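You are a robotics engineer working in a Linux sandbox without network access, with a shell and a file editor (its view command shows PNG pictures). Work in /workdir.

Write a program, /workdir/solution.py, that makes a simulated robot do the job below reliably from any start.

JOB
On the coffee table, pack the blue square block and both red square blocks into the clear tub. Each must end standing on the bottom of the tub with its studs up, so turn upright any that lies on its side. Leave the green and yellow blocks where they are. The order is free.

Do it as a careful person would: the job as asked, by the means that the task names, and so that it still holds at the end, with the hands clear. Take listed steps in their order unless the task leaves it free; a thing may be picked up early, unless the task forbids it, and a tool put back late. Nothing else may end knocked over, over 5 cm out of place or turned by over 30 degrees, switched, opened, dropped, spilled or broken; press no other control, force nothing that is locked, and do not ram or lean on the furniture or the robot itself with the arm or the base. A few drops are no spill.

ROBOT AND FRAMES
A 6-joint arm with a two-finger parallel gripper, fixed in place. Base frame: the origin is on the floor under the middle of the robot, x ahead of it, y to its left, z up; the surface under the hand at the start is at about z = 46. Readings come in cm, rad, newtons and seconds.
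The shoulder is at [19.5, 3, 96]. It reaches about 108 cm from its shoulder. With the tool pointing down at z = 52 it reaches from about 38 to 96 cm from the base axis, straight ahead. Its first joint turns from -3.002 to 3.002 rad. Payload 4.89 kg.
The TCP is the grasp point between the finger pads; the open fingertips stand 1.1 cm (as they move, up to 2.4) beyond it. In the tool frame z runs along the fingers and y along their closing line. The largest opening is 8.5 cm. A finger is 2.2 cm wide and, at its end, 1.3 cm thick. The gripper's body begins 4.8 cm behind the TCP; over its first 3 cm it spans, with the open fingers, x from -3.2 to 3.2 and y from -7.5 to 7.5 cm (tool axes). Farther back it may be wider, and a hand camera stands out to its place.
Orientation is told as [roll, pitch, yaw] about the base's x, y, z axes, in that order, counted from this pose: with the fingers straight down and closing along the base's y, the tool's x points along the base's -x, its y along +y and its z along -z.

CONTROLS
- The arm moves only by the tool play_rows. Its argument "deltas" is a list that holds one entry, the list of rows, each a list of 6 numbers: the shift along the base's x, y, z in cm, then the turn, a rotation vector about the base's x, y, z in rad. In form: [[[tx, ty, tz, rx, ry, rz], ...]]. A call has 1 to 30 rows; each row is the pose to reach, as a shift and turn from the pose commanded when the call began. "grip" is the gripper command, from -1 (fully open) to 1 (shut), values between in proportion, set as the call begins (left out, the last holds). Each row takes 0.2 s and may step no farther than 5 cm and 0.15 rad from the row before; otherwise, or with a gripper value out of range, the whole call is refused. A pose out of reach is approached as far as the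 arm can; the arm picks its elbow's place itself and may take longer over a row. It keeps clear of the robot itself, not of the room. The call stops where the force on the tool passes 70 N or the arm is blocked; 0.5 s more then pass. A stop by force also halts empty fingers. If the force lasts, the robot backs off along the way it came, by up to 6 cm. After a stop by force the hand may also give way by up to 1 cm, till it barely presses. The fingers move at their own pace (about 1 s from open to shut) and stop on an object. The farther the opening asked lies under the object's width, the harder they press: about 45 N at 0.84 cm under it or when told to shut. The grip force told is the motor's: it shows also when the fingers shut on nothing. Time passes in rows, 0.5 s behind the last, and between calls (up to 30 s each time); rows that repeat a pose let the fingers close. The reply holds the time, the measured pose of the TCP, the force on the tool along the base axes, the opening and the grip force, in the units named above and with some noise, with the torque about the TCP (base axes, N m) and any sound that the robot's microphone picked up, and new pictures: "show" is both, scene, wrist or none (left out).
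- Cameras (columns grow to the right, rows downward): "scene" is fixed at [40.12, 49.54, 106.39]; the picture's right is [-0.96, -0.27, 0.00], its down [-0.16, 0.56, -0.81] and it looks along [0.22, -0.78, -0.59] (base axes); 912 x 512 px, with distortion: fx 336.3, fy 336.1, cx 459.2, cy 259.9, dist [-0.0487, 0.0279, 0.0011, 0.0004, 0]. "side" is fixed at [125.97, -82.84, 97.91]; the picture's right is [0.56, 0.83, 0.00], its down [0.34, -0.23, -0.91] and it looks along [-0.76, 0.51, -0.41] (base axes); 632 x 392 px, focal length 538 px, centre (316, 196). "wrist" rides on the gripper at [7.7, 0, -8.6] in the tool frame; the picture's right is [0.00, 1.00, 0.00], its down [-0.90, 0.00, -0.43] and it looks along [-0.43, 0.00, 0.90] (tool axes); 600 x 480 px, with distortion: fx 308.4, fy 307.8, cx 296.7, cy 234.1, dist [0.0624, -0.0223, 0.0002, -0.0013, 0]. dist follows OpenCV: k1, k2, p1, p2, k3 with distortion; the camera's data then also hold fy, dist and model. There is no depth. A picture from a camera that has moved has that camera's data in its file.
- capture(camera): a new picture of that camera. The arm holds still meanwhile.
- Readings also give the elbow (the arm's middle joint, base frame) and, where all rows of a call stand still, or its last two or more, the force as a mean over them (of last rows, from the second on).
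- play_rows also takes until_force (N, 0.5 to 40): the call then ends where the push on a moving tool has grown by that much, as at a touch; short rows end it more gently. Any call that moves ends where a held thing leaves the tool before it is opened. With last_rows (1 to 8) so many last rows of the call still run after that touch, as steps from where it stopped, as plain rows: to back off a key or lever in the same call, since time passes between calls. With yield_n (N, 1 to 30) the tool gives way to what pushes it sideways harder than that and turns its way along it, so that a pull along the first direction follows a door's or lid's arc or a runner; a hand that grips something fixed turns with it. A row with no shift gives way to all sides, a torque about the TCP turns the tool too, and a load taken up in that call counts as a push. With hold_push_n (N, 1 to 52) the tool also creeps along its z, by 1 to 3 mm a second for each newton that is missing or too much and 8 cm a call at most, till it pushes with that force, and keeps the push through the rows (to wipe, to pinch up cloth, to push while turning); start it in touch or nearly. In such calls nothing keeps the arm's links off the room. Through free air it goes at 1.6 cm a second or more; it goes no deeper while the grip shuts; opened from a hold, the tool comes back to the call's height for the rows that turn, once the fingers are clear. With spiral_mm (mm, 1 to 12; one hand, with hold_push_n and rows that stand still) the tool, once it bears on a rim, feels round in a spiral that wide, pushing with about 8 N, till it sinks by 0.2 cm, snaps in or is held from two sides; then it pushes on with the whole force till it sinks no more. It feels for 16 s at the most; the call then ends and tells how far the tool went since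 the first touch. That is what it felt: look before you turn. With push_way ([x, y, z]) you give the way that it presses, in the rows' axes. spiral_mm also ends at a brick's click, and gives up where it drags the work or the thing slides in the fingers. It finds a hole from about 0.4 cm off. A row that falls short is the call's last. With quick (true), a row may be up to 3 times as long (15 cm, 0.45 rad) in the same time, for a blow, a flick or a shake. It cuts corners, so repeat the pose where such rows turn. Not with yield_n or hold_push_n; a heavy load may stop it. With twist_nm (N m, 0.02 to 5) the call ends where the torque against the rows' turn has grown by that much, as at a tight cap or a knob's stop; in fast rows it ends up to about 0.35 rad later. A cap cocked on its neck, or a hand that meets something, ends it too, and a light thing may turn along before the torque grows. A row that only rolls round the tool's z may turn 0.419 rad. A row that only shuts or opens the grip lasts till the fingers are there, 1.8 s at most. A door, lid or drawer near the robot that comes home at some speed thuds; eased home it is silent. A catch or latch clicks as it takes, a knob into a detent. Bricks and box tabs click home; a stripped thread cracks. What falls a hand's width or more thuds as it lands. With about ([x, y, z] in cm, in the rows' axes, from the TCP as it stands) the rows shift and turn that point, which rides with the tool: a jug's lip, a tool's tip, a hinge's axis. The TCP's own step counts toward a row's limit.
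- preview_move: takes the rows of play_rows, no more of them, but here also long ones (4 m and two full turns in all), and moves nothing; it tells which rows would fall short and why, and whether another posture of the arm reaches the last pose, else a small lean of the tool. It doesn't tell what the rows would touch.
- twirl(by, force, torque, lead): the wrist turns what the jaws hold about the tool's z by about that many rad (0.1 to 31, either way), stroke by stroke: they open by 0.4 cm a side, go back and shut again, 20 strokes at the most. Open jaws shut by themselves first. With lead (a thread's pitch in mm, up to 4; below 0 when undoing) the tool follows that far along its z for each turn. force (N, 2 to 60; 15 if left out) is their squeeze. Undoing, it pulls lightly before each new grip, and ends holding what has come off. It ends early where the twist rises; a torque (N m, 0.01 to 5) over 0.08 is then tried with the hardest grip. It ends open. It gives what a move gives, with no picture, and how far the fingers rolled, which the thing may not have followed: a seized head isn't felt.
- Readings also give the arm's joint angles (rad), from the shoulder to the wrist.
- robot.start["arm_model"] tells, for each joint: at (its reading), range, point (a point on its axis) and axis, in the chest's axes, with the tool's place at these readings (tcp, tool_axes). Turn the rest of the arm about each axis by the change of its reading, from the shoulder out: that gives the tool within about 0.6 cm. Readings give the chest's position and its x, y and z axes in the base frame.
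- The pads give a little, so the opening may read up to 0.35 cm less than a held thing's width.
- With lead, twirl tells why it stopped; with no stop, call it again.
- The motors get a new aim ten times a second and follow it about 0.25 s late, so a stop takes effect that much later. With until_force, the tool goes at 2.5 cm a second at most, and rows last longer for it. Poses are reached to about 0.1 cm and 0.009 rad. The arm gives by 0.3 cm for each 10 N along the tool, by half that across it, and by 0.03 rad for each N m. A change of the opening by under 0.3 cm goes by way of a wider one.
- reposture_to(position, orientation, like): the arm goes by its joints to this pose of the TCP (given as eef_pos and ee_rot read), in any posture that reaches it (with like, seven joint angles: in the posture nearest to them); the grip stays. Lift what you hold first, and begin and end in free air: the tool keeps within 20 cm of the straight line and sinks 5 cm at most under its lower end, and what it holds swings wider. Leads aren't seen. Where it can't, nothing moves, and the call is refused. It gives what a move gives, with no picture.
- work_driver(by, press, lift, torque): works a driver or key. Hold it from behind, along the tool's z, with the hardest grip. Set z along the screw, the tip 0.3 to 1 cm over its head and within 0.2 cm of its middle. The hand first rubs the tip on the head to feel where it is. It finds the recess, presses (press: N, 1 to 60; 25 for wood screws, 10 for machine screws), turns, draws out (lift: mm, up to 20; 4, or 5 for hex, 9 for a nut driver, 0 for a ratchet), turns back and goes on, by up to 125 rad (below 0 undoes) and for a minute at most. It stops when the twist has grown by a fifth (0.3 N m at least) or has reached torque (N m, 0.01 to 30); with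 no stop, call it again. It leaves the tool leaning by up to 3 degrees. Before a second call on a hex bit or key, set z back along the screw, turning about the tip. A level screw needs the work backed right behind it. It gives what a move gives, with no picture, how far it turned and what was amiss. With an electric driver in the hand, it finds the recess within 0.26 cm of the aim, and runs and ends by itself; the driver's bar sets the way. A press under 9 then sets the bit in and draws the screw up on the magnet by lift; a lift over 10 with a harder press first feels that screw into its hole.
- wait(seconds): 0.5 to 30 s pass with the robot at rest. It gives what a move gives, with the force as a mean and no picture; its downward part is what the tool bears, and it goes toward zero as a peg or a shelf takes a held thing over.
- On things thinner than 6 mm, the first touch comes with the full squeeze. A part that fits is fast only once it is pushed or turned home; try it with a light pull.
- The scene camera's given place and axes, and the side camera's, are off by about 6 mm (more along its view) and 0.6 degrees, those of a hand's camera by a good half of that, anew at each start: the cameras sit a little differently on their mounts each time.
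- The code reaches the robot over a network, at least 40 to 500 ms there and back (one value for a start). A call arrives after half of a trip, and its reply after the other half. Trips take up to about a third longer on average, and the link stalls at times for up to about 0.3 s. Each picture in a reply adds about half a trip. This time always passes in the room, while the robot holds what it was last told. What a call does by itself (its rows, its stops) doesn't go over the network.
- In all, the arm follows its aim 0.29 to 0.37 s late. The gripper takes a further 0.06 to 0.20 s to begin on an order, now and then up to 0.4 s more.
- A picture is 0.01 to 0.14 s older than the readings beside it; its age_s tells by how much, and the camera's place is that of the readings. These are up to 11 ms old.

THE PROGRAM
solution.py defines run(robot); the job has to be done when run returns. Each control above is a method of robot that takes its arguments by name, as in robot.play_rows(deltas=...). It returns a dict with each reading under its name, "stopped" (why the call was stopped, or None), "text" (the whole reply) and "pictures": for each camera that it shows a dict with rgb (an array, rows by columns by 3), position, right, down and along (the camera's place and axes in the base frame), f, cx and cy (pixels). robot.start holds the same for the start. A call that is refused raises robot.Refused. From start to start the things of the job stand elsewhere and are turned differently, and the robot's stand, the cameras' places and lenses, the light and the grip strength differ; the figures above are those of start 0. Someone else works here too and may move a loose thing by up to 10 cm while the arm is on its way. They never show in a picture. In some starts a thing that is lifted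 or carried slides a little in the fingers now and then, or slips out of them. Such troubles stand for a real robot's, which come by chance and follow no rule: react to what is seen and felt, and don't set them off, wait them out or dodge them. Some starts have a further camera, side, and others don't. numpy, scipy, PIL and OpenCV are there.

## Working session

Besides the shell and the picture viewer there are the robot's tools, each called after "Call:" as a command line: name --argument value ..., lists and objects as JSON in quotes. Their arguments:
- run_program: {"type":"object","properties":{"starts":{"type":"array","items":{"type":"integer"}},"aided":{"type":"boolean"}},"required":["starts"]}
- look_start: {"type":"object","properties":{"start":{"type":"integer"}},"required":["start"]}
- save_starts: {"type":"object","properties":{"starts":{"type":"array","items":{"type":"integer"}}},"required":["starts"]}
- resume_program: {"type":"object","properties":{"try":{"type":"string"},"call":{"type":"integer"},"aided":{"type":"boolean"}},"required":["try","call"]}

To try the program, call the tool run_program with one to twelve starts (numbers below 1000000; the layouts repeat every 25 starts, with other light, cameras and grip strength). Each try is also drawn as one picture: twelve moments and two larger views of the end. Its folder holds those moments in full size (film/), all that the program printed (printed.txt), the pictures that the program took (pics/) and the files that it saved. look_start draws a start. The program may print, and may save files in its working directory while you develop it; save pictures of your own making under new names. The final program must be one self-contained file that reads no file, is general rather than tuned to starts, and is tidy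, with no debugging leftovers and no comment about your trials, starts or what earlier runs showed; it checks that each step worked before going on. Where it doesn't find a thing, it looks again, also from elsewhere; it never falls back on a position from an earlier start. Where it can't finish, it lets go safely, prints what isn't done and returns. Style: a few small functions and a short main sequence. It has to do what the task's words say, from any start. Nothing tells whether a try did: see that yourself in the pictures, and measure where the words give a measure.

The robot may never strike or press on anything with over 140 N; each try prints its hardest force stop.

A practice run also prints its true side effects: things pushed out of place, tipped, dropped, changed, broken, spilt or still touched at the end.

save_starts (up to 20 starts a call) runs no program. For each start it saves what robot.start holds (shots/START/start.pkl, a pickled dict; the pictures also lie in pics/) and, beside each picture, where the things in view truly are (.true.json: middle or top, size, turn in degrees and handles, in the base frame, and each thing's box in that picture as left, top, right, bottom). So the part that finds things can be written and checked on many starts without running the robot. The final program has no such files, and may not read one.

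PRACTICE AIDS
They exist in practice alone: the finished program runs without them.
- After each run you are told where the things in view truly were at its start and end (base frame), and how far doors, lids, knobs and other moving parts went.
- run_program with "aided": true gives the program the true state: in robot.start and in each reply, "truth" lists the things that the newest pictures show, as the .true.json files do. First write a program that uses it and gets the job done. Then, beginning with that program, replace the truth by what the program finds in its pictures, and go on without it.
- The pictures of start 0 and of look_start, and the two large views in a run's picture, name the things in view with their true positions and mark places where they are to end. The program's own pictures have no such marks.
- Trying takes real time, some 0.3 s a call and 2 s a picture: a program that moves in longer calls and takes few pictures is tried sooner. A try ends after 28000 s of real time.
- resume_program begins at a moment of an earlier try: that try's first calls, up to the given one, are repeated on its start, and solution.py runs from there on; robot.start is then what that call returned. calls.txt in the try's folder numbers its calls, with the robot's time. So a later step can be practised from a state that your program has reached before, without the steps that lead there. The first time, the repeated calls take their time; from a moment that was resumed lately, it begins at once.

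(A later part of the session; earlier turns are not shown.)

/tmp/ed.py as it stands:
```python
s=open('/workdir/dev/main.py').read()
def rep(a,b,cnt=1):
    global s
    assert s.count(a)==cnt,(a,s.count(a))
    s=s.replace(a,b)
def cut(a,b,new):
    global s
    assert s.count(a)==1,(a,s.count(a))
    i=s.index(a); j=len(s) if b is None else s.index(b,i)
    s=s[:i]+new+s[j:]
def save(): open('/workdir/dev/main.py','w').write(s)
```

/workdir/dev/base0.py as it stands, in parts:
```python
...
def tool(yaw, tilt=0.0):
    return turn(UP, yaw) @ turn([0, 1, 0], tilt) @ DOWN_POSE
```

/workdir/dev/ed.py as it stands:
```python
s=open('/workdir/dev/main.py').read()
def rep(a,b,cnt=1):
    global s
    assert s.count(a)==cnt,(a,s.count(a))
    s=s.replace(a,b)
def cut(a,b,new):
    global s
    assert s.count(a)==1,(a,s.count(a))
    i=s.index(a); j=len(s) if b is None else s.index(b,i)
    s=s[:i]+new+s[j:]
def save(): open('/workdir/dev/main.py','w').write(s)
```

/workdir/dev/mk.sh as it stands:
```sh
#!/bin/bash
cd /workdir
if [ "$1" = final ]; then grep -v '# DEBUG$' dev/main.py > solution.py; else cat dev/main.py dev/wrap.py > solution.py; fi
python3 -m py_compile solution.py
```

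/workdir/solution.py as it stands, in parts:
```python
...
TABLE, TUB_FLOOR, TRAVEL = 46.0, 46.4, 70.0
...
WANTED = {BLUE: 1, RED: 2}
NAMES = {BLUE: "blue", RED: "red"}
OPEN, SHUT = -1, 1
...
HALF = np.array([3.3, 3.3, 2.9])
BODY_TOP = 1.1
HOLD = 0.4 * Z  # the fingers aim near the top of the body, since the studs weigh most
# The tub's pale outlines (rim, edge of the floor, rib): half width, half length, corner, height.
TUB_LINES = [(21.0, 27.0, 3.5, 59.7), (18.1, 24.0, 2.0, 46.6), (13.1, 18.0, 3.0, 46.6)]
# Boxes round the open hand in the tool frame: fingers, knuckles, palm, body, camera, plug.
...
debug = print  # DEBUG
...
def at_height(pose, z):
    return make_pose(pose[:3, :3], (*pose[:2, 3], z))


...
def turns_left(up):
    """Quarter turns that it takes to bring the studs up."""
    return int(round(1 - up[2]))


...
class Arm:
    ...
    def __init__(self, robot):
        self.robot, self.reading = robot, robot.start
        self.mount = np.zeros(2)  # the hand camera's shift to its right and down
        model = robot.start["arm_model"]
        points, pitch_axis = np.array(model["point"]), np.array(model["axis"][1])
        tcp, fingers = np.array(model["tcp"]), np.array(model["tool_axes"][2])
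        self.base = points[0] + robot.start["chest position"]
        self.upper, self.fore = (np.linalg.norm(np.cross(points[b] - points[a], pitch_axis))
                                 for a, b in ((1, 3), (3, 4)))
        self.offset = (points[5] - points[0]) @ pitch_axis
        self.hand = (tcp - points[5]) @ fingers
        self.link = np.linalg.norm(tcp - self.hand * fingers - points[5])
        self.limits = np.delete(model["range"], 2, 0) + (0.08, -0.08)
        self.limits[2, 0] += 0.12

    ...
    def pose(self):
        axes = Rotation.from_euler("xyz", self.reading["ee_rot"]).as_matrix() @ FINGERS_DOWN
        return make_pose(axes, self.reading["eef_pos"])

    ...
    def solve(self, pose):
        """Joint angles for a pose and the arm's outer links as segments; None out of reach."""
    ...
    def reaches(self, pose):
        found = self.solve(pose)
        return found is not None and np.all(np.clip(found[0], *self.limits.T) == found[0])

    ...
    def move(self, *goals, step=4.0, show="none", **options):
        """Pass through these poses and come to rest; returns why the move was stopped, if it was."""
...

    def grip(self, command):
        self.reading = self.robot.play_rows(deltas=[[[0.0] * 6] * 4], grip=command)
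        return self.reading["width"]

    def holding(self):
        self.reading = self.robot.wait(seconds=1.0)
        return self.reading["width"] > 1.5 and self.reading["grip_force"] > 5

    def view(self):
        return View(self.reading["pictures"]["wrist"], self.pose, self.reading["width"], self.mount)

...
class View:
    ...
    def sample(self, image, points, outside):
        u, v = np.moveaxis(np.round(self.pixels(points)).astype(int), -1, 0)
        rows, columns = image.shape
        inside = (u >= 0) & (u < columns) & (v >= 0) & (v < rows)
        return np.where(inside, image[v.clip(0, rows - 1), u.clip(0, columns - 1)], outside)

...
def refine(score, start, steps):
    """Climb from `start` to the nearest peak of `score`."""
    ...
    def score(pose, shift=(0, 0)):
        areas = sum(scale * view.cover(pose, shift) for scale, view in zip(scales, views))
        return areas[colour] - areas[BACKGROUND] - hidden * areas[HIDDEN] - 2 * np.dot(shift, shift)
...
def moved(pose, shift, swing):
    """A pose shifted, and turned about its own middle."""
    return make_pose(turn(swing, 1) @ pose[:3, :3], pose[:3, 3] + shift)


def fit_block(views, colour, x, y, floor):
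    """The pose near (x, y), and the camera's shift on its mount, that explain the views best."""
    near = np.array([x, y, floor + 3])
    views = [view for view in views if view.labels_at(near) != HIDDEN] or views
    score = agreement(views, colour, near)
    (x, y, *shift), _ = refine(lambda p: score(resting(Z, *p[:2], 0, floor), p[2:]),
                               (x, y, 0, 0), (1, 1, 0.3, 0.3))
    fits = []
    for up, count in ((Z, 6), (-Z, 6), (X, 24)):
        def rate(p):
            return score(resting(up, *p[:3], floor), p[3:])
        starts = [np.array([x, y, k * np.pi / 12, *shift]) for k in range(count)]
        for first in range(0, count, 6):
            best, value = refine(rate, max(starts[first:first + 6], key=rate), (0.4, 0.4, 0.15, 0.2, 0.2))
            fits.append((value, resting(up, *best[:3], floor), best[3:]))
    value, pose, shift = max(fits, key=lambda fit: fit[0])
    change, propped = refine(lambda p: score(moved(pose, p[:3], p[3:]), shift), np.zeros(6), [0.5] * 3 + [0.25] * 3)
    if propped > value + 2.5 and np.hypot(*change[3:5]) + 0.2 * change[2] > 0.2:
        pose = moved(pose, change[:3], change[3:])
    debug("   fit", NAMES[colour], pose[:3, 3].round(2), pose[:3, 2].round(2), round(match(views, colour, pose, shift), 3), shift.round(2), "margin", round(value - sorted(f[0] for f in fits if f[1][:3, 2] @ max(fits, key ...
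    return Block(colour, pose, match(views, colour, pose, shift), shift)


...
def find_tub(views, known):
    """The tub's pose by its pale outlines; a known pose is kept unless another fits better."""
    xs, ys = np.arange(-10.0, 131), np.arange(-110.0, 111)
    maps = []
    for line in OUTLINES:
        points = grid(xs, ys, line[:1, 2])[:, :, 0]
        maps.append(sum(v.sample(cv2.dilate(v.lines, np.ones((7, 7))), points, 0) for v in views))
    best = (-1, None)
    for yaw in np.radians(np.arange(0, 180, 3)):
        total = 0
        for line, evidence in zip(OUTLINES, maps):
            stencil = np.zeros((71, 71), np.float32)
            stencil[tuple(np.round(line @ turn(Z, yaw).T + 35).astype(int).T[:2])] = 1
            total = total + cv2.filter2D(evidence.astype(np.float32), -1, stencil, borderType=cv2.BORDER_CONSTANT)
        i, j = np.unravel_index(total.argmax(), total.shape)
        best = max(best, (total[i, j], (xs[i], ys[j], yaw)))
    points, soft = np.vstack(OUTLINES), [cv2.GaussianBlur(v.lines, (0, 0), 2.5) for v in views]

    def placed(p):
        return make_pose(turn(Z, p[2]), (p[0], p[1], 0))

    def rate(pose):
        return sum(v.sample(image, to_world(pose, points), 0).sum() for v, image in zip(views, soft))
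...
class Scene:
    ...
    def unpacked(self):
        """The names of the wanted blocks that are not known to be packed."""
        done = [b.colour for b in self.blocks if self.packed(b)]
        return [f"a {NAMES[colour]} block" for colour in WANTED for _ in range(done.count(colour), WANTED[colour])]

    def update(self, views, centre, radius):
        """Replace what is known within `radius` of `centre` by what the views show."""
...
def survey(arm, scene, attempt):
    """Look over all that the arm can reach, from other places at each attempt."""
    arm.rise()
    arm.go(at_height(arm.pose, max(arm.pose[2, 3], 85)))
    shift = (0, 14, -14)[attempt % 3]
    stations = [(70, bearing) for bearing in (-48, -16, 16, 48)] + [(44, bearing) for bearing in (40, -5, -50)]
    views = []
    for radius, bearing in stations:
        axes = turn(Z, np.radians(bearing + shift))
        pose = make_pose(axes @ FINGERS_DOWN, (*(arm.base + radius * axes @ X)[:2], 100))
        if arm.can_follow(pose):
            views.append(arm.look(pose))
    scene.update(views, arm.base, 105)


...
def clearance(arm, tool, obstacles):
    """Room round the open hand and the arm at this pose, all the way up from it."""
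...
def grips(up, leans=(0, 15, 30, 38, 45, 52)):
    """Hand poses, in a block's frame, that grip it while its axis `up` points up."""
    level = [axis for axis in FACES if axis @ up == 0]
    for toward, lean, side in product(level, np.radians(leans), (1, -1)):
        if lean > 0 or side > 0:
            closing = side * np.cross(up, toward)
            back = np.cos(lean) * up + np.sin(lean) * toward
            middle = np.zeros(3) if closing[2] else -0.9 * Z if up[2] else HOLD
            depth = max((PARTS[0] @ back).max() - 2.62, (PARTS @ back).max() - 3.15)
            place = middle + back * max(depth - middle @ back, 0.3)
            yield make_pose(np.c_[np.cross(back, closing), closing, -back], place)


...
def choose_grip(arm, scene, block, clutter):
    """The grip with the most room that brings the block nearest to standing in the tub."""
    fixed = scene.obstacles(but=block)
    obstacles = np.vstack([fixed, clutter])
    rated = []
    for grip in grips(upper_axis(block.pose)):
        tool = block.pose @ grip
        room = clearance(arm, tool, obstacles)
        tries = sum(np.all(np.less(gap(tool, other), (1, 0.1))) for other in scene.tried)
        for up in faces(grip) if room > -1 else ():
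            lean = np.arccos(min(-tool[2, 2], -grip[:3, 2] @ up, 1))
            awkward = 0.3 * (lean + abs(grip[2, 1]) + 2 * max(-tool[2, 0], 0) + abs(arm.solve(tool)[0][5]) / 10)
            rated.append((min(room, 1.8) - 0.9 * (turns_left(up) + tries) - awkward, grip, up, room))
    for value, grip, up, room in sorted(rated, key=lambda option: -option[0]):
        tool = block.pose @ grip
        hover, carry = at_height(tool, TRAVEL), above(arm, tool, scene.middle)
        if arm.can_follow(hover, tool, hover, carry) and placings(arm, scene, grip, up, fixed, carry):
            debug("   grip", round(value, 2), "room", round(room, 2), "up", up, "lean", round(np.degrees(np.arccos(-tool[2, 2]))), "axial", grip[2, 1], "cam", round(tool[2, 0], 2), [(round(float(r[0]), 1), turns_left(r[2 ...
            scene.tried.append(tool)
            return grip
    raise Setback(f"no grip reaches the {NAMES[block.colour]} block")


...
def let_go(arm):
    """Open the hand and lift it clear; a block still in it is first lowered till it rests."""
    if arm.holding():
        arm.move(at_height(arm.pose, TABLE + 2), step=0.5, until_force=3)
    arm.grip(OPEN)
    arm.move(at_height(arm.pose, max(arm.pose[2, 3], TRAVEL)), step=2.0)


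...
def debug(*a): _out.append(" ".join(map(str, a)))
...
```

```bash
cd /workdir; cat > /tmp/e1.py <<'EOF'
exec(open('/workdir/dev/ed.py').read())
rep('''BODY_TOP = 1.1
HOLD = 0.4 * Z  # the fingers aim near the top of the body, since the studs weigh most
''','''BODY_TOP = 1.1
BODY_MIDDLE = -0.9 * Z
BALANCE = 0.4 * Z  # where a lying block is gripped, so that its heavy studs don't swing it round
''')
rep("-0.9 * Z if up[2] else HOLD","BODY_MIDDLE if up[2] else BALANCE")
rep('''        self.mount = np.zeros(2)  # the hand camera's shift to its right and down
''','''        self.mount = np.zeros(2)  # the hand camera's shift to its right and down; all views share it
''')
rep('''    change, propped = refine(lambda p: score(moved(pose, p[:3], p[3:]), shift), np.zeros(6), [0.5] * 3 + [0.25] * 3)
''','''    change, propped = refine(lambda p: score(moved(pose, p[:3], p[3:]), shift),
                             np.zeros(6), [0.5] * 3 + [0.25] * 3)
''')
rep('''            total = total + cv2.filter2D(evidence.astype(np.float32), -1, stencil, borderType=cv2.BORDER_CONSTANT)
''','''            total = total + cv2.filter2D(evidence, -1, stencil, borderType=cv2.BORDER_CONSTANT)
''')
rep('''        maps.append(sum(v.sample(cv2.dilate(v.lines, np.ones((7, 7))), points, 0) for v in views))
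''','''        seen = [view.sample(cv2.dilate(view.lines, np.ones((7, 7))), points, 0) for view in views]
        maps.append(np.sum(seen, 0, np.float32))
''')
rep('''        return [f"a {NAMES[colour]} block" for colour in WANTED for _ in range(done.count(colour), WANTED[colour])]
''','''        return [f"a {NAMES[colour]} block"
                for colour, count in WANTED.items() for _ in range(done.count(colour), count)]
''')
rep('''    stations = [(70, bearing) for bearing in (-48, -16, 16, 48)] + [(44, bearing) for bearing in (40, -5, -50)]
''','''    stations = [(70, -48), (70, -16), (70, 16), (70, 48), (44, 40), (44, -5), (44, -50)]
''')
rep('''            awkward = 0.3 * (lean + abs(grip[2, 1]) + 2 * max(-tool[2, 0], 0) + abs(arm.solve(tool)[0][5]) / 10)
            rated.append((min(room, 1.8) - 0.9 * (turns_left(up) + tries) - awkward, grip, up, room))
    for value, grip, up, room in sorted(rated, key=lambda option: -option[0]):
''','''            on_studs, camera_low, wrist = abs(grip[2, 1]), max(-tool[2, 0], 0), arm.solve(tool)[0][5]
            awkward = 0.3 * (lean + on_studs + 2 * camera_low + abs(wrist) / 10)
            rated.append((min(room, 1.8) - 0.9 * (turns_left(up) + tries) - awkward, grip, up))
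    for _, grip, up in sorted(rated, key=lambda option: -option[0]):
''')
cut('''            debug("   grip", round(value, 2)''','''            scene.tried.append(tool)''','''            debug("   grip room", round(clearance(arm, tool, obstacles), 2), "up", up, "lean", round(np.degrees(np.arccos(-tool[2, 2]))), "axial", grip[2, 1], "cam", round(tool[2, 0], 2))  # DEBUG
''')
rep('''    if arm.holding():
        arm.move(at_height(arm.pose, TABLE + 2), step=0.5, until_force=3)
    arm.grip(OPEN)
    arm.move(at_height(arm.pose, max(arm.pose[2, 3], TRAVEL)), step=2.0)
''','''    if arm.holding():
        arm.shift_height(TABLE + 2, step=0.5, until_force=3)
    arm.grip(OPEN)
    arm.shift_height(max(arm.pose[2, 3], TRAVEL), step=2.0)
''')
rep('''    def grip(self, command):
''','''    def shift_height(self, z, **options):
        """Go straight up or down towards this height, as far as the arm reaches."""
        poses = (at_height(self.pose, height) for height in np.linspace(z, self.pose[2, 3], 20))
        goal = next((pose for pose in poses if self.solve(pose)), None)
        if goal is not None and self.solve(self.pose):
            self.move(goal, **options)

    def grip(self, command):
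''')
save()
EOF
python3 /tmp/e1.py; grep -n "HOLD" dev/*.py | grep -v main_v; dev/mk.sh final; awk 'length > 110 {print FILENAME": "FNR": "length}' solution.py; python3 -m pyflakes solution.py 2>&1 | head; grep -n "debug\|DEBUG\|truth" solution.py; wc solution.py
```

```text
dev/t14.py:4:  main.HOLD=hold*Z
python3.13: No module named pyflakes
  836  4844 38496 solution.py
```

```bash
cd /workdir/dev; cat util.py; cat t5.py | head -40; cat t6.py | head -40
```

```text
import sys,pickle,time,glob; sys.path.insert(0,'/workdir/dev')
from main import *
import main
def load(run):
    log=pickle.load(open((glob.glob(f'/workdir/runs/{run}/log.pkl')+glob.glob(f'/workdir/runs/{run}*/log.pkl'))[0],'rb'))
    for o in log: o['pic']['rgb']=cv2.imdecode(o['pic']['rgb'],1)
    return {o['n']:o for o in log}
def tool_of(o): return make_pose(Rotation.from_euler("xyz", o["ee_rot"]).as_matrix() @ FINGERS_DOWN,o['eef_pos'])
def view(o,mount=np.zeros(2)):
    v=View(o['pic'],tool_of(o),o['width'],mount); p=o['pic']
    K=np.array([[p['f'],0,p['cx']],[0,p['fy'],p['cy']],[0,0,1]]); v.rgb=cv2.undistort(p['rgb'],K,np.array(p['dist'])); return v
def sq(o): return [t for t in o.get('truth',[]) if t['name']=='square block']
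def crop(v,pose,S=400,edge=True,lab=None):
    px=v.pixels(to_world(pose,np.vstack(main.PARTS))); c=(px.max(0)+px.min(0))/2; r=(px.max(0)-px.min(0)).max()*.62
    k=S/(2*r); M=np.array([[k,0,S/2-k*c[0]],[0,k,S/2-k*c[1]]])
    im=cv2.warpAffine(v.rgb[...,::-1].copy(),M,(S,S),flags=cv2.INTER_CUBIC)
    if edge:
        m=np.zeros((S,S),'u1')
        for part in main.PARTS: View.draw(m,(v.pixels(to_world(pose,part))-c)*k+S/2,1)
        cv2.drawContours(im,cv2.findContours(m,cv2.RETR_LIST,cv2.CHAIN_APPROX_NONE)[0],-1,(0,255,0),1)
    if lab is not None:
        m=cv2.warpAffine((v.labels==lab).astype('u1')*255,M,(S,S))>127
        cv2.drawContours(im,cv2.findContours(m.astype('u1'),cv2.RETR_LIST,cv2.CHAIN_APPROX_NONE)[0],-1,(255,255,0),1)
    return im
def sheet(ims,cols,name='pics/m1.png'):
    ims=list(ims)
    while len(ims)%cols: ims.append(ims[0]*0)
    cv2.imwrite('/workdir/'+name,np.vstack([np.hstack(ims[i:i+cols]) for i in range(0,len(ims),cols)]))

def rings(L):
    """groups of consecutive pictures that form a look-around"""
    ns=sorted(L); out=[]; cur=[]
    for n in ns:
        o=L[n]; ok=o['width']>8 and 71<o['eef_pos'][2]<99
        if cur and (not ok or n!=cur[-1]+1 or len(cur)==4): out.append(cur); cur=[]
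        if ok: cur.append(n)
    if cur: out.append(cur)
    return [g for g in out if len(g)>=3]
RUNS=['003','004_start1','004_start4','004_start5','004_start8','004_start9','004_start11']
from util import *
import io
last=[]
main.debug=lambda *a: last.append(a)
for r in (sys.argv[1:] or RUNS):
    L=load(r); rows=[]; t0=time.time()
    for g in rings(L):
        V=[view(L[n]) for n in g]
        for t in sq(L[g[-1]]):
            c=np.array(t['centre']); lab=[int(v.labels_at(c)) for v in V]
            if not any(np.allclose(c,u['centre'],atol=.2) for u in sq(L[g[0]])): continue
            for col in (RED,BLUE):
                if lab.count(col)==len(V):
                    b=fit_block(V,col,c[0]+.5,c[1]-.5,t['foot_top_z'][0]); a=last[-1]
                    k = 1 if abs(b.pose[2, 1]) < .5 else 0
                    yaw = np.degrees(np.arctan2(b.pose[1, k], b.pose[0, k]))
                    rows.append((abs(np.degrees(np.arccos(b.pose[2,2]))-t['tilt'])>10,np.linalg.norm(b.pose[:2,3]-c[:2]),abs((yaw-t['yaw']+45)%90-45),b.match,a[7],a[9],*b.shift))
    R=np.array(rows,float)
    print(r,len(R),'wrong',R[:,0].sum(),'err',R[:,1].max().round(2),'yaw',R[:,2].max().round(1),'match',R[:,3].min().round(3),np.median(R[:,3]).round(3),'margin',R[:,4].min(),np.median(R[:,4]),'free',R[:,5].max(),'shift',R[:,6:].mean(0).round(2),R[:,6:].std(0).round(2),'s/fit',round((time.time()-t0)/len(R),1))
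from util import *
main.debug=lambda *a: print(*a)
L=load(sys.argv[1]); ims=[]
for g in rings(L)[:6]:
    V=[view(L[n]) for n in g]
    for t in sq(L[g[-1]]):
        c=np.array(t['centre']); lab=[int(v.labels_at(c)) for v in V]
        for col in (RED,BLUE):
            if lab.count(col)==len(V) and len(ims)<16:
                print(g,c,t['tilt'])
                b=fit_block(V,col,c[0]+.5,c[1]-.5,t['foot_top_z'][0])
                V2=[view(L[n],b.shift) for n in g]
                ims+=[crop(v,b.pose,300,lab=col) for v in V2][:4]
sheet(ims,4)
```

```bash
cd /workdir/dev; OMP_NUM_THREADS=1 timeout 560 python3 sim.py 0 100
```

```text
table 0 8 / 8 steps 1.0 tight 1 time 2
table 1 24 / 24 steps 1.8 tight 0 time 5
table 2 12 / 14 steps 2.5 tight 0 time 9
tub 1 31 / 32 steps 1.5 tight 0 time 5
tub 2 22 / 22 steps 2.3 tight 0 time 6
13 13 table 2 2 [94.0, -33.0] False ['no grip '] 0
15 1 table 2 2 [92.0, -44.0] False ['no grip '] 0
52 5 tub 1 1 [-13.0, 20.0] False ['no grip '] 0
```

Call:
run_program --starts '[128]'

```text
start 128: the program ran to its end; ended at 290 s after 112 calls; force stops 0; side effects: none; picture: runs/012_start128/film.png
truly, at the start (base frame, cm): square block middle [74.1, -13.0, 49.3], turned -152.0 degrees; tub top [42.6, -47.7, 46.4], turned -138.0 degrees; square block middle [86.4, -32.0, 49.3], turned 159.0 degrees; square block middle [52.8, 1.8, 48.9], turned -178.0 degrees; square block middle [63.8, -12.0, 48.9], turned -149.0 degrees
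truly, at the end (base frame, cm): square block middle [40.7, -59.5, 49.3], turned 132.0 degrees; tub top [42.6, -47.7, 46.4], turned -138.0 degrees; square block middle [49.0, -41.8, 49.3], turned -3.0 degrees; square block middle [32.4, -36.7, 49.3], turned -48.0 degrees; table tub middle [42.6, -47.7, 53.1], turned -138.0 degrees
truly, parts that move: grey notebook cover turns from 0 (shut) to 178 (open) degrees: -0 at the start, -0 to -0 on the way, -0 at the end
All three blocks stand in the tub, studs up.
```

View /workdir/runs/012_start128/film.png

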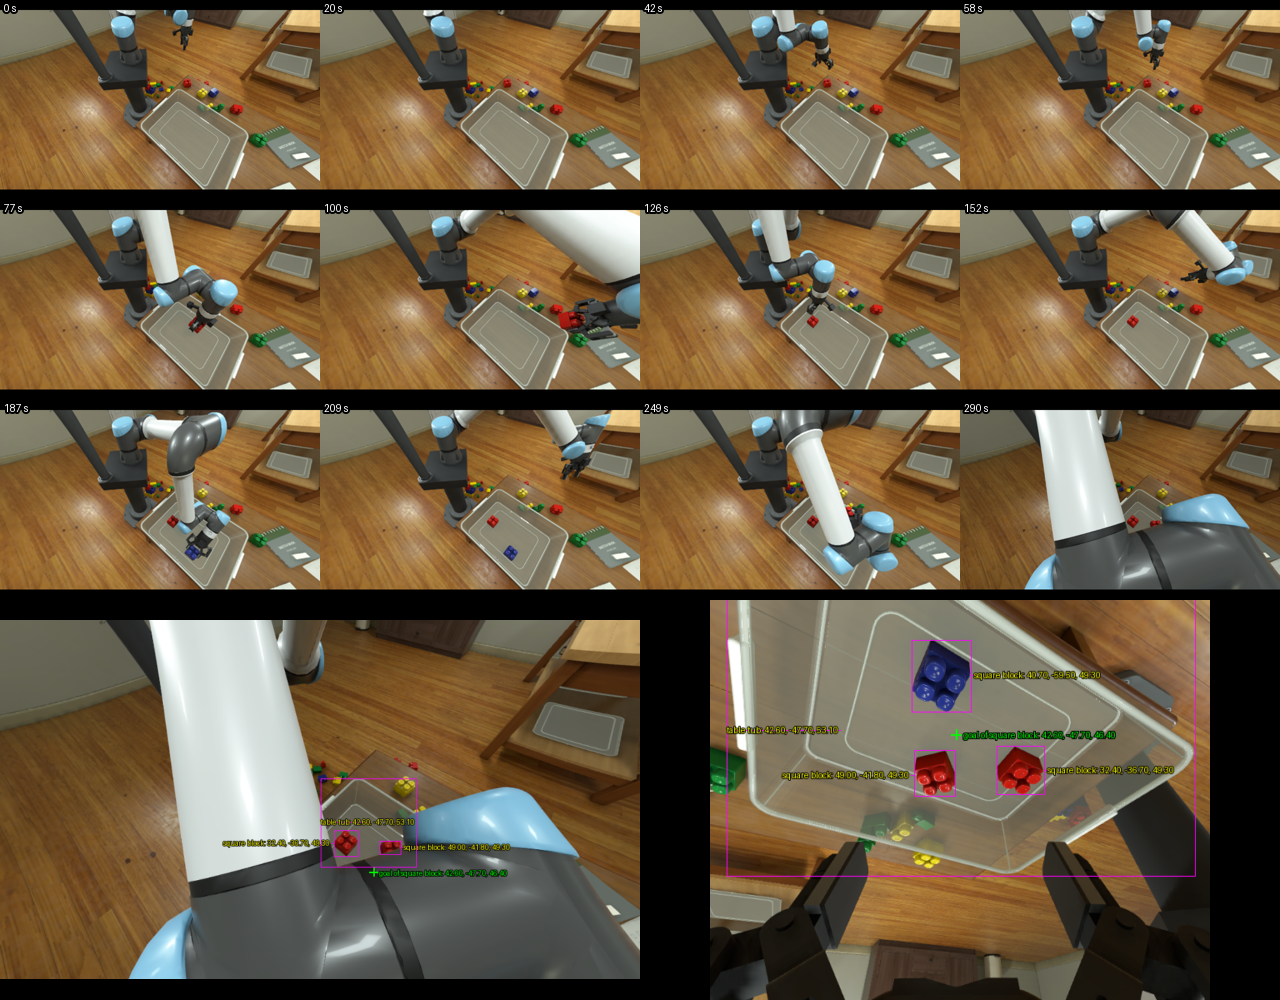

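Call:
run_program --starts '[15,16,17,18,19,20,21,22,23,24]'

```text
start 15: the program ran to its end; ended at 451 s after 172 calls; force stops 0; side effects: none; picture: runs/013_start15/film.png
truly, at the start (base frame, cm): square block middle [77.7, -9.5, 49.3], turned -152.0 degrees; tub top [46.1, -44.1, 46.4], turned -138.0 degrees; square block middle [89.9, -28.4, 49.3], turned 159.0 degrees; square block middle [50.5, 1.3, 48.9], turned -72.0 degrees; table tub middle [46.1, -44.1, 53.1], turned -138.0 degrees; one-stud block middle [62.3, -23.4, 47.6], turned -160.0 degrees; two-stud block middle [68.0, -23.4, 48.9], turned -154.0 degrees
truly, at the end (base frame, cm): square block middle [42.6, -27.5, 49.3], turned -26.0 degrees; tub top [46.1, -44.1, 46.4], turned -138.0 degrees; square block middle [52.7, -38.6, 49.3], turned -48.0 degrees; square block middle [56.1, -55.8, 49.3], turned 43.0 degrees; table tub middle [46.1, -44.1, 53.1], turned -138.0 degrees; one-stud block middle [75.8, -26.1, 52.9], turned 177.0 degrees; two-stud block middle [74.1, -26.0, 48.9], turned 177.0 degrees; two-stud block middle [68.0, -23.4, 48.9], turned -154.0 degrees; one-stud block middle [62.3, -23.4, 47.6], turned -160.0 degrees
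truly, parts that move: white magazine cover turns from 0 (shut) to 178 (open) degrees: -0 at the start, -0 to -0 on the way, -0 at the end; grey notebook cover turns from 0 (shut) to 178 (open) degrees: -0 at the start, -0 to -0 on the way, -0 at the end
Looking again: the block is no longer where it was
All three blocks stand in the tub, studs up.

start 16: the program ran to its end; ended at 346 s after 129 calls; force stops 0; side effects: none; picture: runs/013_start16/film.png
truly, at the start (base frame, cm): square block middle [74.1, -13.0, 49.3], turned -152.0 degrees; tub top [42.6, -47.7, 46.4], turned -138.0 degrees; square block middle [86.4, -32.0, 49.3], turned 159.0 degrees; square block middle [54.2, 8.2, 48.9], turned -167.0 degrees; table tub middle [42.6, -47.7, 53.1], turned -138.0 degrees; one-stud block middle [58.7, -26.9, 47.6], turned -160.0 degrees
truly, at the end (base frame, cm): square block middle [25.7, -43.2, 49.3], turned 110.0 degrees; tub top [42.6, -47.7, 46.4], turned -138.0 degrees; square block middle [36.2, -54.2, 49.3], turned 132.0 degrees; square block middle [53.0, -59.0, 49.3], turned 133.0 degrees; table tub middle [42.6, -47.7, 53.1], turned -138.0 degrees
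truly, parts that move: white magazine cover turns from 0 (shut) to 178 (open) degrees: -0 at the start, -0 to -0 on the way, -0 at the end; grey notebook cover turns from 0 (shut) to 178 (open) degrees: -0 at the start, -0 to -0 on the way, -0 at the end
All three blocks stand in the tub, studs up.

start 17: the program ran to its end; ended at 393 s after 151 calls; force stops 0; side effects: none; picture: runs/013_start17/film.png
truly, at the start (base frame, cm): square block middle [70.6, -9.5, 49.3], turned -152.0 degrees; tub top [39.0, -44.1, 46.4], turned -138.0 degrees; square block middle [82.8, -28.5, 49.3], turned 159.0 degrees; square block middle [57.4, 13.0, 48.9], turned 32.0 degrees; square block middle [60.2, -8.4, 48.9], turned -149.0 degrees; two-stud block middle [61.0, -23.4, 48.9], turned -154.0 degrees; one-stud block middle [68.7, -26.1, 52.9], turned 177.0 degrees; one-stud block middle [55.2, -23.4, 47.6], turned -160.0 degrees; two-stud block middle [67.1, -26.0, 48.9], turned 177.0 degrees
truly, at the end (base frame, cm): square block middle [29.2, -33.3, 49.3], turned 42.0 degrees; tub top [39.0, -44.1, 46.4], turned -138.0 degrees; square block middle [32.6, -50.5, 49.3], turned 132.0 degrees; square block middle [49.3, -55.2, 49.3], turned -49.0 degrees; table tub middle [39.0, -44.1, 53.1], turned -138.0 degrees
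truly, parts that move: white magazine cover turns from 0 (shut) to 178 (open) degrees: -0 at the start, -0 to -0 on the way, -0 at the end; grey notebook cover turns from 0 (shut) to 178 (open) degrees: -0 at the start, -0 to -0 on the way, -0 at the end
Looking again: the block is no longer where it was
All three blocks stand in the tub, studs up.

start 18: the program ran to its end; ended at 424 s after 150 calls; force stops 0; side effects: none; picture: runs/013_start18/film.png
truly, at the start (base frame, cm): square block middle [77.7, -9.5, 49.3], turned -152.0 degrees; tub top [44.3, -44.6, 46.4], turned 47.0 degrees; square block middle [89.9, -28.4, 49.3], turned 159.0 degrees; square block middle [68.2, 7.4, 48.9], turned -130.0 degrees; table tub middle [44.3, -44.6, 53.1], turned 47.0 degrees; one-stud block middle [62.3, -23.4, 47.6], turned -160.0 degrees; two-stud block middle [68.0, -23.4, 48.9], turned -154.0 degrees; one-stud block middle [75.8, -26.1, 52.9], turned 177.0 degrees; two-stud block middle [74.1, -26.0, 48.9], turned 177.0 degrees
truly, at the end (base frame, cm): square block middle [27.4, -40.9, 49.3], turned 47.0 degrees; tub top [44.3, -44.6, 46.4], turned 47.0 degrees; square block middle [38.4, -51.3, 49.3], turned 137.0 degrees; square block middle [55.6, -55.0, 49.3], turned -133.0 degrees; table tub middle [44.3, -44.6, 53.1], turned 47.0 degrees
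truly, parts that move: white magazine cover turns from 0 (shut) to 178 (open) degrees: -0 at the start, -0 to -0 on the way, -0 at the end; grey notebook cover turns from 0 (shut) to 178 (open) degrees: -0 at the start, -0 to -0 on the way, -0 at the end
Looking again: the block is no longer where it was
All three blocks stand in the tub, studs up.

start 19: the program ran to its end; ended at 532 s after 174 calls; force stops 0; side effects: none; picture: runs/013_start19/film.png
truly, at the start (base frame, cm): square block middle [81.2, -6.0, 49.3], turned -152.0 degrees; tub top [49.6, -40.6, 46.4], turned -138.0 degrees; square block middle [93.4, -24.9, 49.3], turned 159.0 degrees; square block middle [60.3, 3.2, 48.9], turned 75.0 degrees; table tub middle [49.6, -40.6, 53.1], turned -138.0 degrees; one-stud block middle [65.8, -19.8, 47.6], turned -160.0 degrees
truly, at the end (base frame, cm): square block middle [37.7, -41.2, 49.3], turned 132.0 degrees; tub top [49.6, -40.6, 46.4], turned -138.0 degrees; square block middle [46.0, -23.0, 49.3], turned 20.0 degrees; square block middle [59.6, -51.7, 49.3], turned 42.0 degrees; table tub middle [49.6, -40.6, 53.1], turned -138.0 degrees; one-stud block middle [79.3, -22.6, 52.9], turned 177.0 degrees; two-stud block middle [77.7, -22.5, 48.9], turned 177.0 degrees; two-stud block middle [71.6, -19.9, 48.9], turned -154.0 degrees; one-stud block middle [65.8, -19.8, 47.6], turned -160.0 degrees
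truly, parts that move: white magazine cover turns from 0 (shut) to 178 (open) degrees: -0 at the start, -0 to -0 on the way, -0 at the end; grey notebook cover turns from 0 (shut) to 178 (open) degrees: -0 at the start, -0 to -0 on the way, -0 at the end
Looking again: the block is no longer where it was
All three blocks stand in the tub, studs up.

start 20: the program ran to its end; ended at 349 s after 129 calls; force stops 0; side effects: none; picture: runs/013_start20/film.png
truly, at the start (base frame, cm): square block middle [77.7, -9.5, 49.3], turned -152.0 degrees; tub top [46.1, -44.1, 46.4], turned -138.0 degrees; square block middle [89.9, -28.4, 49.3], turned 159.0 degrees; square block middle [58.3, 12.5, 48.9], turned 171.0 degrees; square block middle [67.3, -8.4, 48.9], turned -149.0 degrees; one-stud block middle [62.3, -23.4, 47.6], turned -160.0 degrees; two-stud block middle [68.0, -23.4, 48.9], turned -154.0 degrees
truly, at the end (base frame, cm): square block middle [29.0, -39.3, 49.3], turned 110.0 degrees; tub top [46.1, -44.1, 46.4], turned -138.0 degrees; square block middle [39.6, -50.0, 49.3], turned 133.0 degrees; square block middle [56.5, -55.4, 49.3], turned 132.0 degrees; table tub middle [46.1, -44.1, 53.1], turned -138.0 degrees
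truly, parts that move: white magazine cover turns from 0 (shut) to 178 (open) degrees: -0 at the start, -0 to -0 on the way, -0 at the end; grey notebook cover turns from 0 (shut) to 178 (open) degrees: -0 at the start, -0 to -0 on the way, -0 at the end
All three blocks stand in the tub, studs up.

start 21: the program ran to its end; ended at 973 s after 539 calls; force stops 0; side effects: none; picture: runs/013_start21/film.png
truly, at the start (base frame, cm): square block middle [31.7, 86.0, 49.3], turned -152.0 degrees; tub top [-1.5, 52.5, 46.4], turned -134.0 degrees; square block middle [43.9, 67.0, 49.3], turned 159.0 degrees; square block middle [5.4, 92.9, 48.9], turned 15.0 degrees; table tub middle [-1.5, 52.5, 53.1], turned -134.0 degrees; one-stud block middle [16.3, 72.1, 47.6], turned -160.0 degrees; two-stud block middle [22.1, 72.1, 48.9], turned -154.0 degrees; one-stud block middle [29.8, 69.3, 52.9], turned 177.0 degrees; two-stud block middle [28.2, 69.4, 48.9], turned 177.0 degrees; square block middle [21.3, 87.0, 48.9], turned -149.0 degrees
truly, at the end (base frame, cm): square block middle [31.7, 86.0, 49.3], turned -152.0 degrees; tub top [-1.5, 52.5, 46.4], turned -134.0 degrees; square block middle [43.9, 67.0, 49.3], turned 159.0 degrees; square block middle [5.4, 92.9, 48.9], turned 15.0 degrees
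Not seen standing in the tub: a blue block, a red block, a red block

start 22: the program ran to its end; ended at 380 s after 149 calls; force stops 0; side effects: none; picture: runs/013_start22/film.png
truly, at the start (base frame, cm): square block middle [74.1, -13.0, 49.3], turned -152.0 degrees; tub top [42.6, -47.7, 46.4], turned -138.0 degrees; square block middle [86.4, -32.0, 49.3], turned 159.0 degrees; square block middle [56.4, 1.4, 48.9], turned 48.0 degrees; square block middle [63.8, -12.0, 48.9], turned -149.0 degrees; one-stud block middle [58.7, -26.9, 47.6], turned -160.0 degrees
truly, at the end (base frame, cm): square block middle [25.6, -42.6, 49.3], turned 110.0 degrees; tub top [42.6, -47.7, 46.4], turned -138.0 degrees; square block middle [35.7, -53.5, 49.3], turned 132.0 degrees; square block middle [52.5, -58.7, 49.3], turned 43.0 degrees; table tub middle [42.6, -47.7, 53.1], turned -138.0 degrees
truly, parts that move: white magazine cover turns from 0 (shut) to 178 (open) degrees: -0 at the start, -0 to -0 on the way, -0 at the end; near table drawer slides from 0 (shut) to 320 (open) mm: 0 at the start, 0 to 0 on the way, 0 at the end; grey notebook cover turns from 0 (shut) to 178 (open) degrees: -0 at the start, -0 to -0 on the way, -0 at the end
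Looking again: the block is no longer where it was
All three blocks stand in the tub, studs up.

start 23: the program ran to its end; ended at 398 s after 150 calls; force stops 0; side effects: none; picture: runs/013_start23/film.png
truly, at the start (base frame, cm): square block middle [77.7, -9.5, 49.3], turned -152.0 degrees; tub top [46.1, -44.1, 46.4], turned -138.0 degrees; square block middle [89.9, -28.4, 49.3], turned 159.0 degrees; square block middle [57.8, 11.0, 48.9], turned 19.0 degrees; table tub middle [46.1, -44.1, 53.1], turned -138.0 degrees; one-stud block middle [62.3, -23.4, 47.6], turned -160.0 degrees; two-stud block middle [68.0, -23.4, 48.9], turned -154.0 degrees
truly, at the end (base frame, cm): square block middle [28.6, -39.0, 49.3], turned 110.0 degrees; tub top [46.1, -44.1, 46.4], turned -138.0 degrees; square block middle [39.2, -50.0, 49.3], turned 110.0 degrees; square block middle [56.0, -55.0, 49.3], turned -48.0 degrees; table tub middle [46.1, -44.1, 53.1], turned -138.0 degrees
truly, parts that move: white magazine cover turns from 0 (shut) to 178 (open) degrees: -0 at the start, -0 to -0 on the way, -0 at the end; grey notebook cover turns from 0 (shut) to 178 (open) degrees: -0 at the start, -0 to -0 on the way, -0 at the end
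Looking again: the block is no longer where it was
All three blocks stand in the tub, studs up.

start 24: the program ran to its end; ended at 277 s after 104 calls; force stops 0; side effects: none; picture: runs/013_start24/film.png
truly, at the start (base frame, cm): square block middle [74.1, -13.0, 49.3], turned -152.0 degrees; tub top [42.6, -47.7, 46.4], turned -138.0 degrees; square block middle [86.4, -32.0, 49.3], turned 159.0 degrees; square block middle [60.6, 9.3, 48.9], turned -16.0 degrees; table tub middle [42.6, -47.7, 53.1], turned -138.0 degrees
truly, at the end (base frame, cm): square block middle [25.6, -42.0, 49.3], turned 109.0 degrees; tub top [42.6, -47.7, 46.4], turned -138.0 degrees; square block middle [39.2, -29.8, 49.3], turned 20.0 degrees; square block middle [52.8, -58.1, 49.3], turned -47.0 degrees; table tub middle [42.6, -47.7, 53.1], turned -138.0 degrees
truly, parts that move: white magazine cover turns from 0 (shut) to 178 (open) degrees: -0 at the start, -0 to -0 on the way, -0 at the end; grey notebook cover turns from 0 (shut) to 178 (open) degrees: -0 at the start, -0 to -0 on the way, -0 at the end
All three blocks stand in the tub, studs up.
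```

View /workdir/runs/013_start21/film.png

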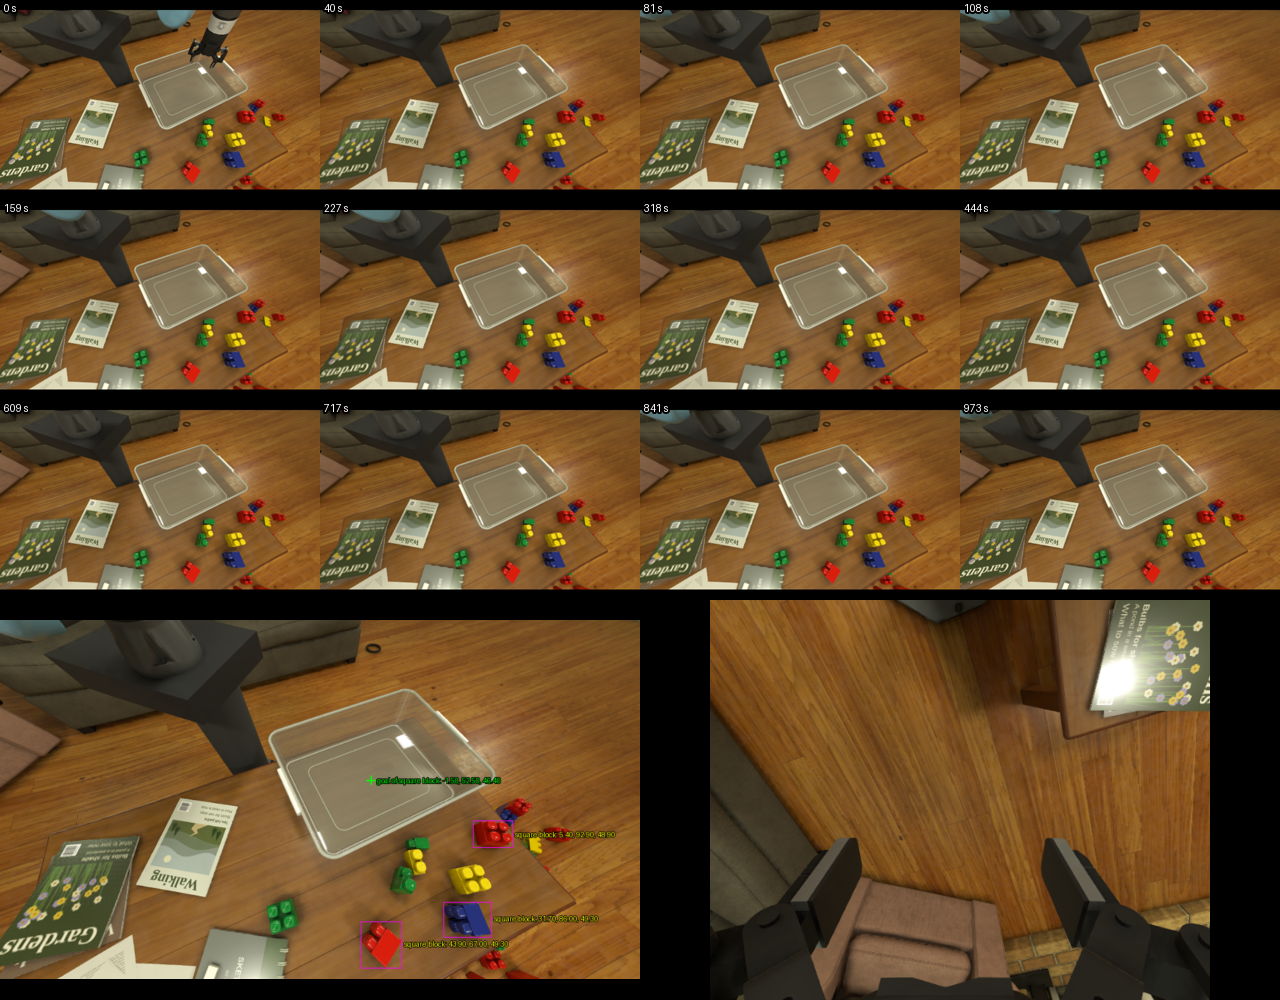

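```bash
cd /workdir; ls runs/013_start21 runs/013_start21/pics | head -40; head -30 runs/013_start21/calls.txt | cut -c1-220; cat runs/013_start21/printed.txt
```

```text
runs/013_start21:
calls.txt
film
film.png
pics
printed.txt
solution.py

runs/013_start21/pics:
000_scene.json
000_scene.png
000_side.json
000_side.png
000_wrist.json
000_wrist.png
005_wrist.json
005_wrist.png
007_wrist.json
007_wrist.png
010_wrist.json
010_wrist.png
012_wrist.json
012_wrist.png
015_wrist.json
015_wrist.png
017_wrist.json
017_wrist.png
021_wrist.json
021_wrist.png
024_wrist.json
024_wrist.png
026_wrist.json
026_wrist.png
029_wrist.json
029_wrist.png
031_wrist.json
031_wrist.png
034_wrist.json
034_wrist.png
036_wrist.json
1 2.0 s play_rows
2 2.1 s preview_move
3 7.3 s play_rows
4 9.5 s play_rows
5 9.8 s preview_move
6 13.0 s play_rows
7 13.3 s preview_move
8 16.5 s play_rows
9 16.8 s preview_move
10 19.4 s play_rows
11 19.7 s preview_move
12 22.7 s play_rows
13 23.0 s preview_move
14 26.0 s play_rows
15 30.3 s play_rows
16 30.4 s preview_move
17 33.2 s play_rows
18 33.6 s preview_move
19 36.8 s play_rows
20 37.1 s preview_move
21 40.2 s play_rows
22 40.6 s preview_move
23 43.7 s play_rows
24 44.1 s preview_move
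25 46.7 s play_rows
26 47.0 s preview_move
27 50.0 s play_rows
28 50.3 s preview_move
29 53.3 s play_rows
30 57.6 s play_rows
Not seen standing in the tub: a blue block, a red block, a red block
```

Call:
save_starts --starts '[15,16,17,18,19,20,21,22,23,24,46,71,96,121]'

```text
shots/15: start.pkl, pics/000_scene.true.json, pics/000_wrist.true.json, pics/000_side.true.json
shots/16: start.pkl, pics/000_scene.true.json, pics/000_wrist.true.json, pics/000_side.true.json
shots/17: start.pkl, pics/000_scene.true.json, pics/000_wrist.true.json, pics/000_side.true.json
shots/18: start.pkl, pics/000_scene.true.json, pics/000_wrist.true.json, pics/000_side.true.json
shots/19: start.pkl, pics/000_scene.true.json, pics/000_wrist.true.json, pics/000_side.true.json
shots/20: start.pkl, pics/000_scene.true.json, pics/000_wrist.true.json, pics/000_side.true.json
shots/21: start.pkl, pics/000_scene.true.json, pics/000_wrist.true.json, pics/000_side.true.json
shots/22: start.pkl, pics/000_scene.true.json, pics/000_wrist.true.json, pics/000_side.true.json
shots/23: start.pkl, pics/000_scene.true.json, pics/000_wrist.true.json, pics/000_side.true.json
shots/24: start.pkl, pics/000_scene.true.json, pics/000_wrist.true.json, pics/000_side.true.json
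shots/46: start.pkl, pics/000_scene.true.json, pics/000_wrist.true.json, pics/000_side.true.json
shots/71: start.pkl, pics/000_scene.true.json, pics/000_wrist.true.json, pics/000_side.true.json
shots/96: start.pkl, pics/000_scene.true.json, pics/000_wrist.true.json, pics/000_side.true.json
shots/121: start.pkl, pics/000_scene.true.json, pics/000_wrist.true.json, pics/000_side.true.json
```

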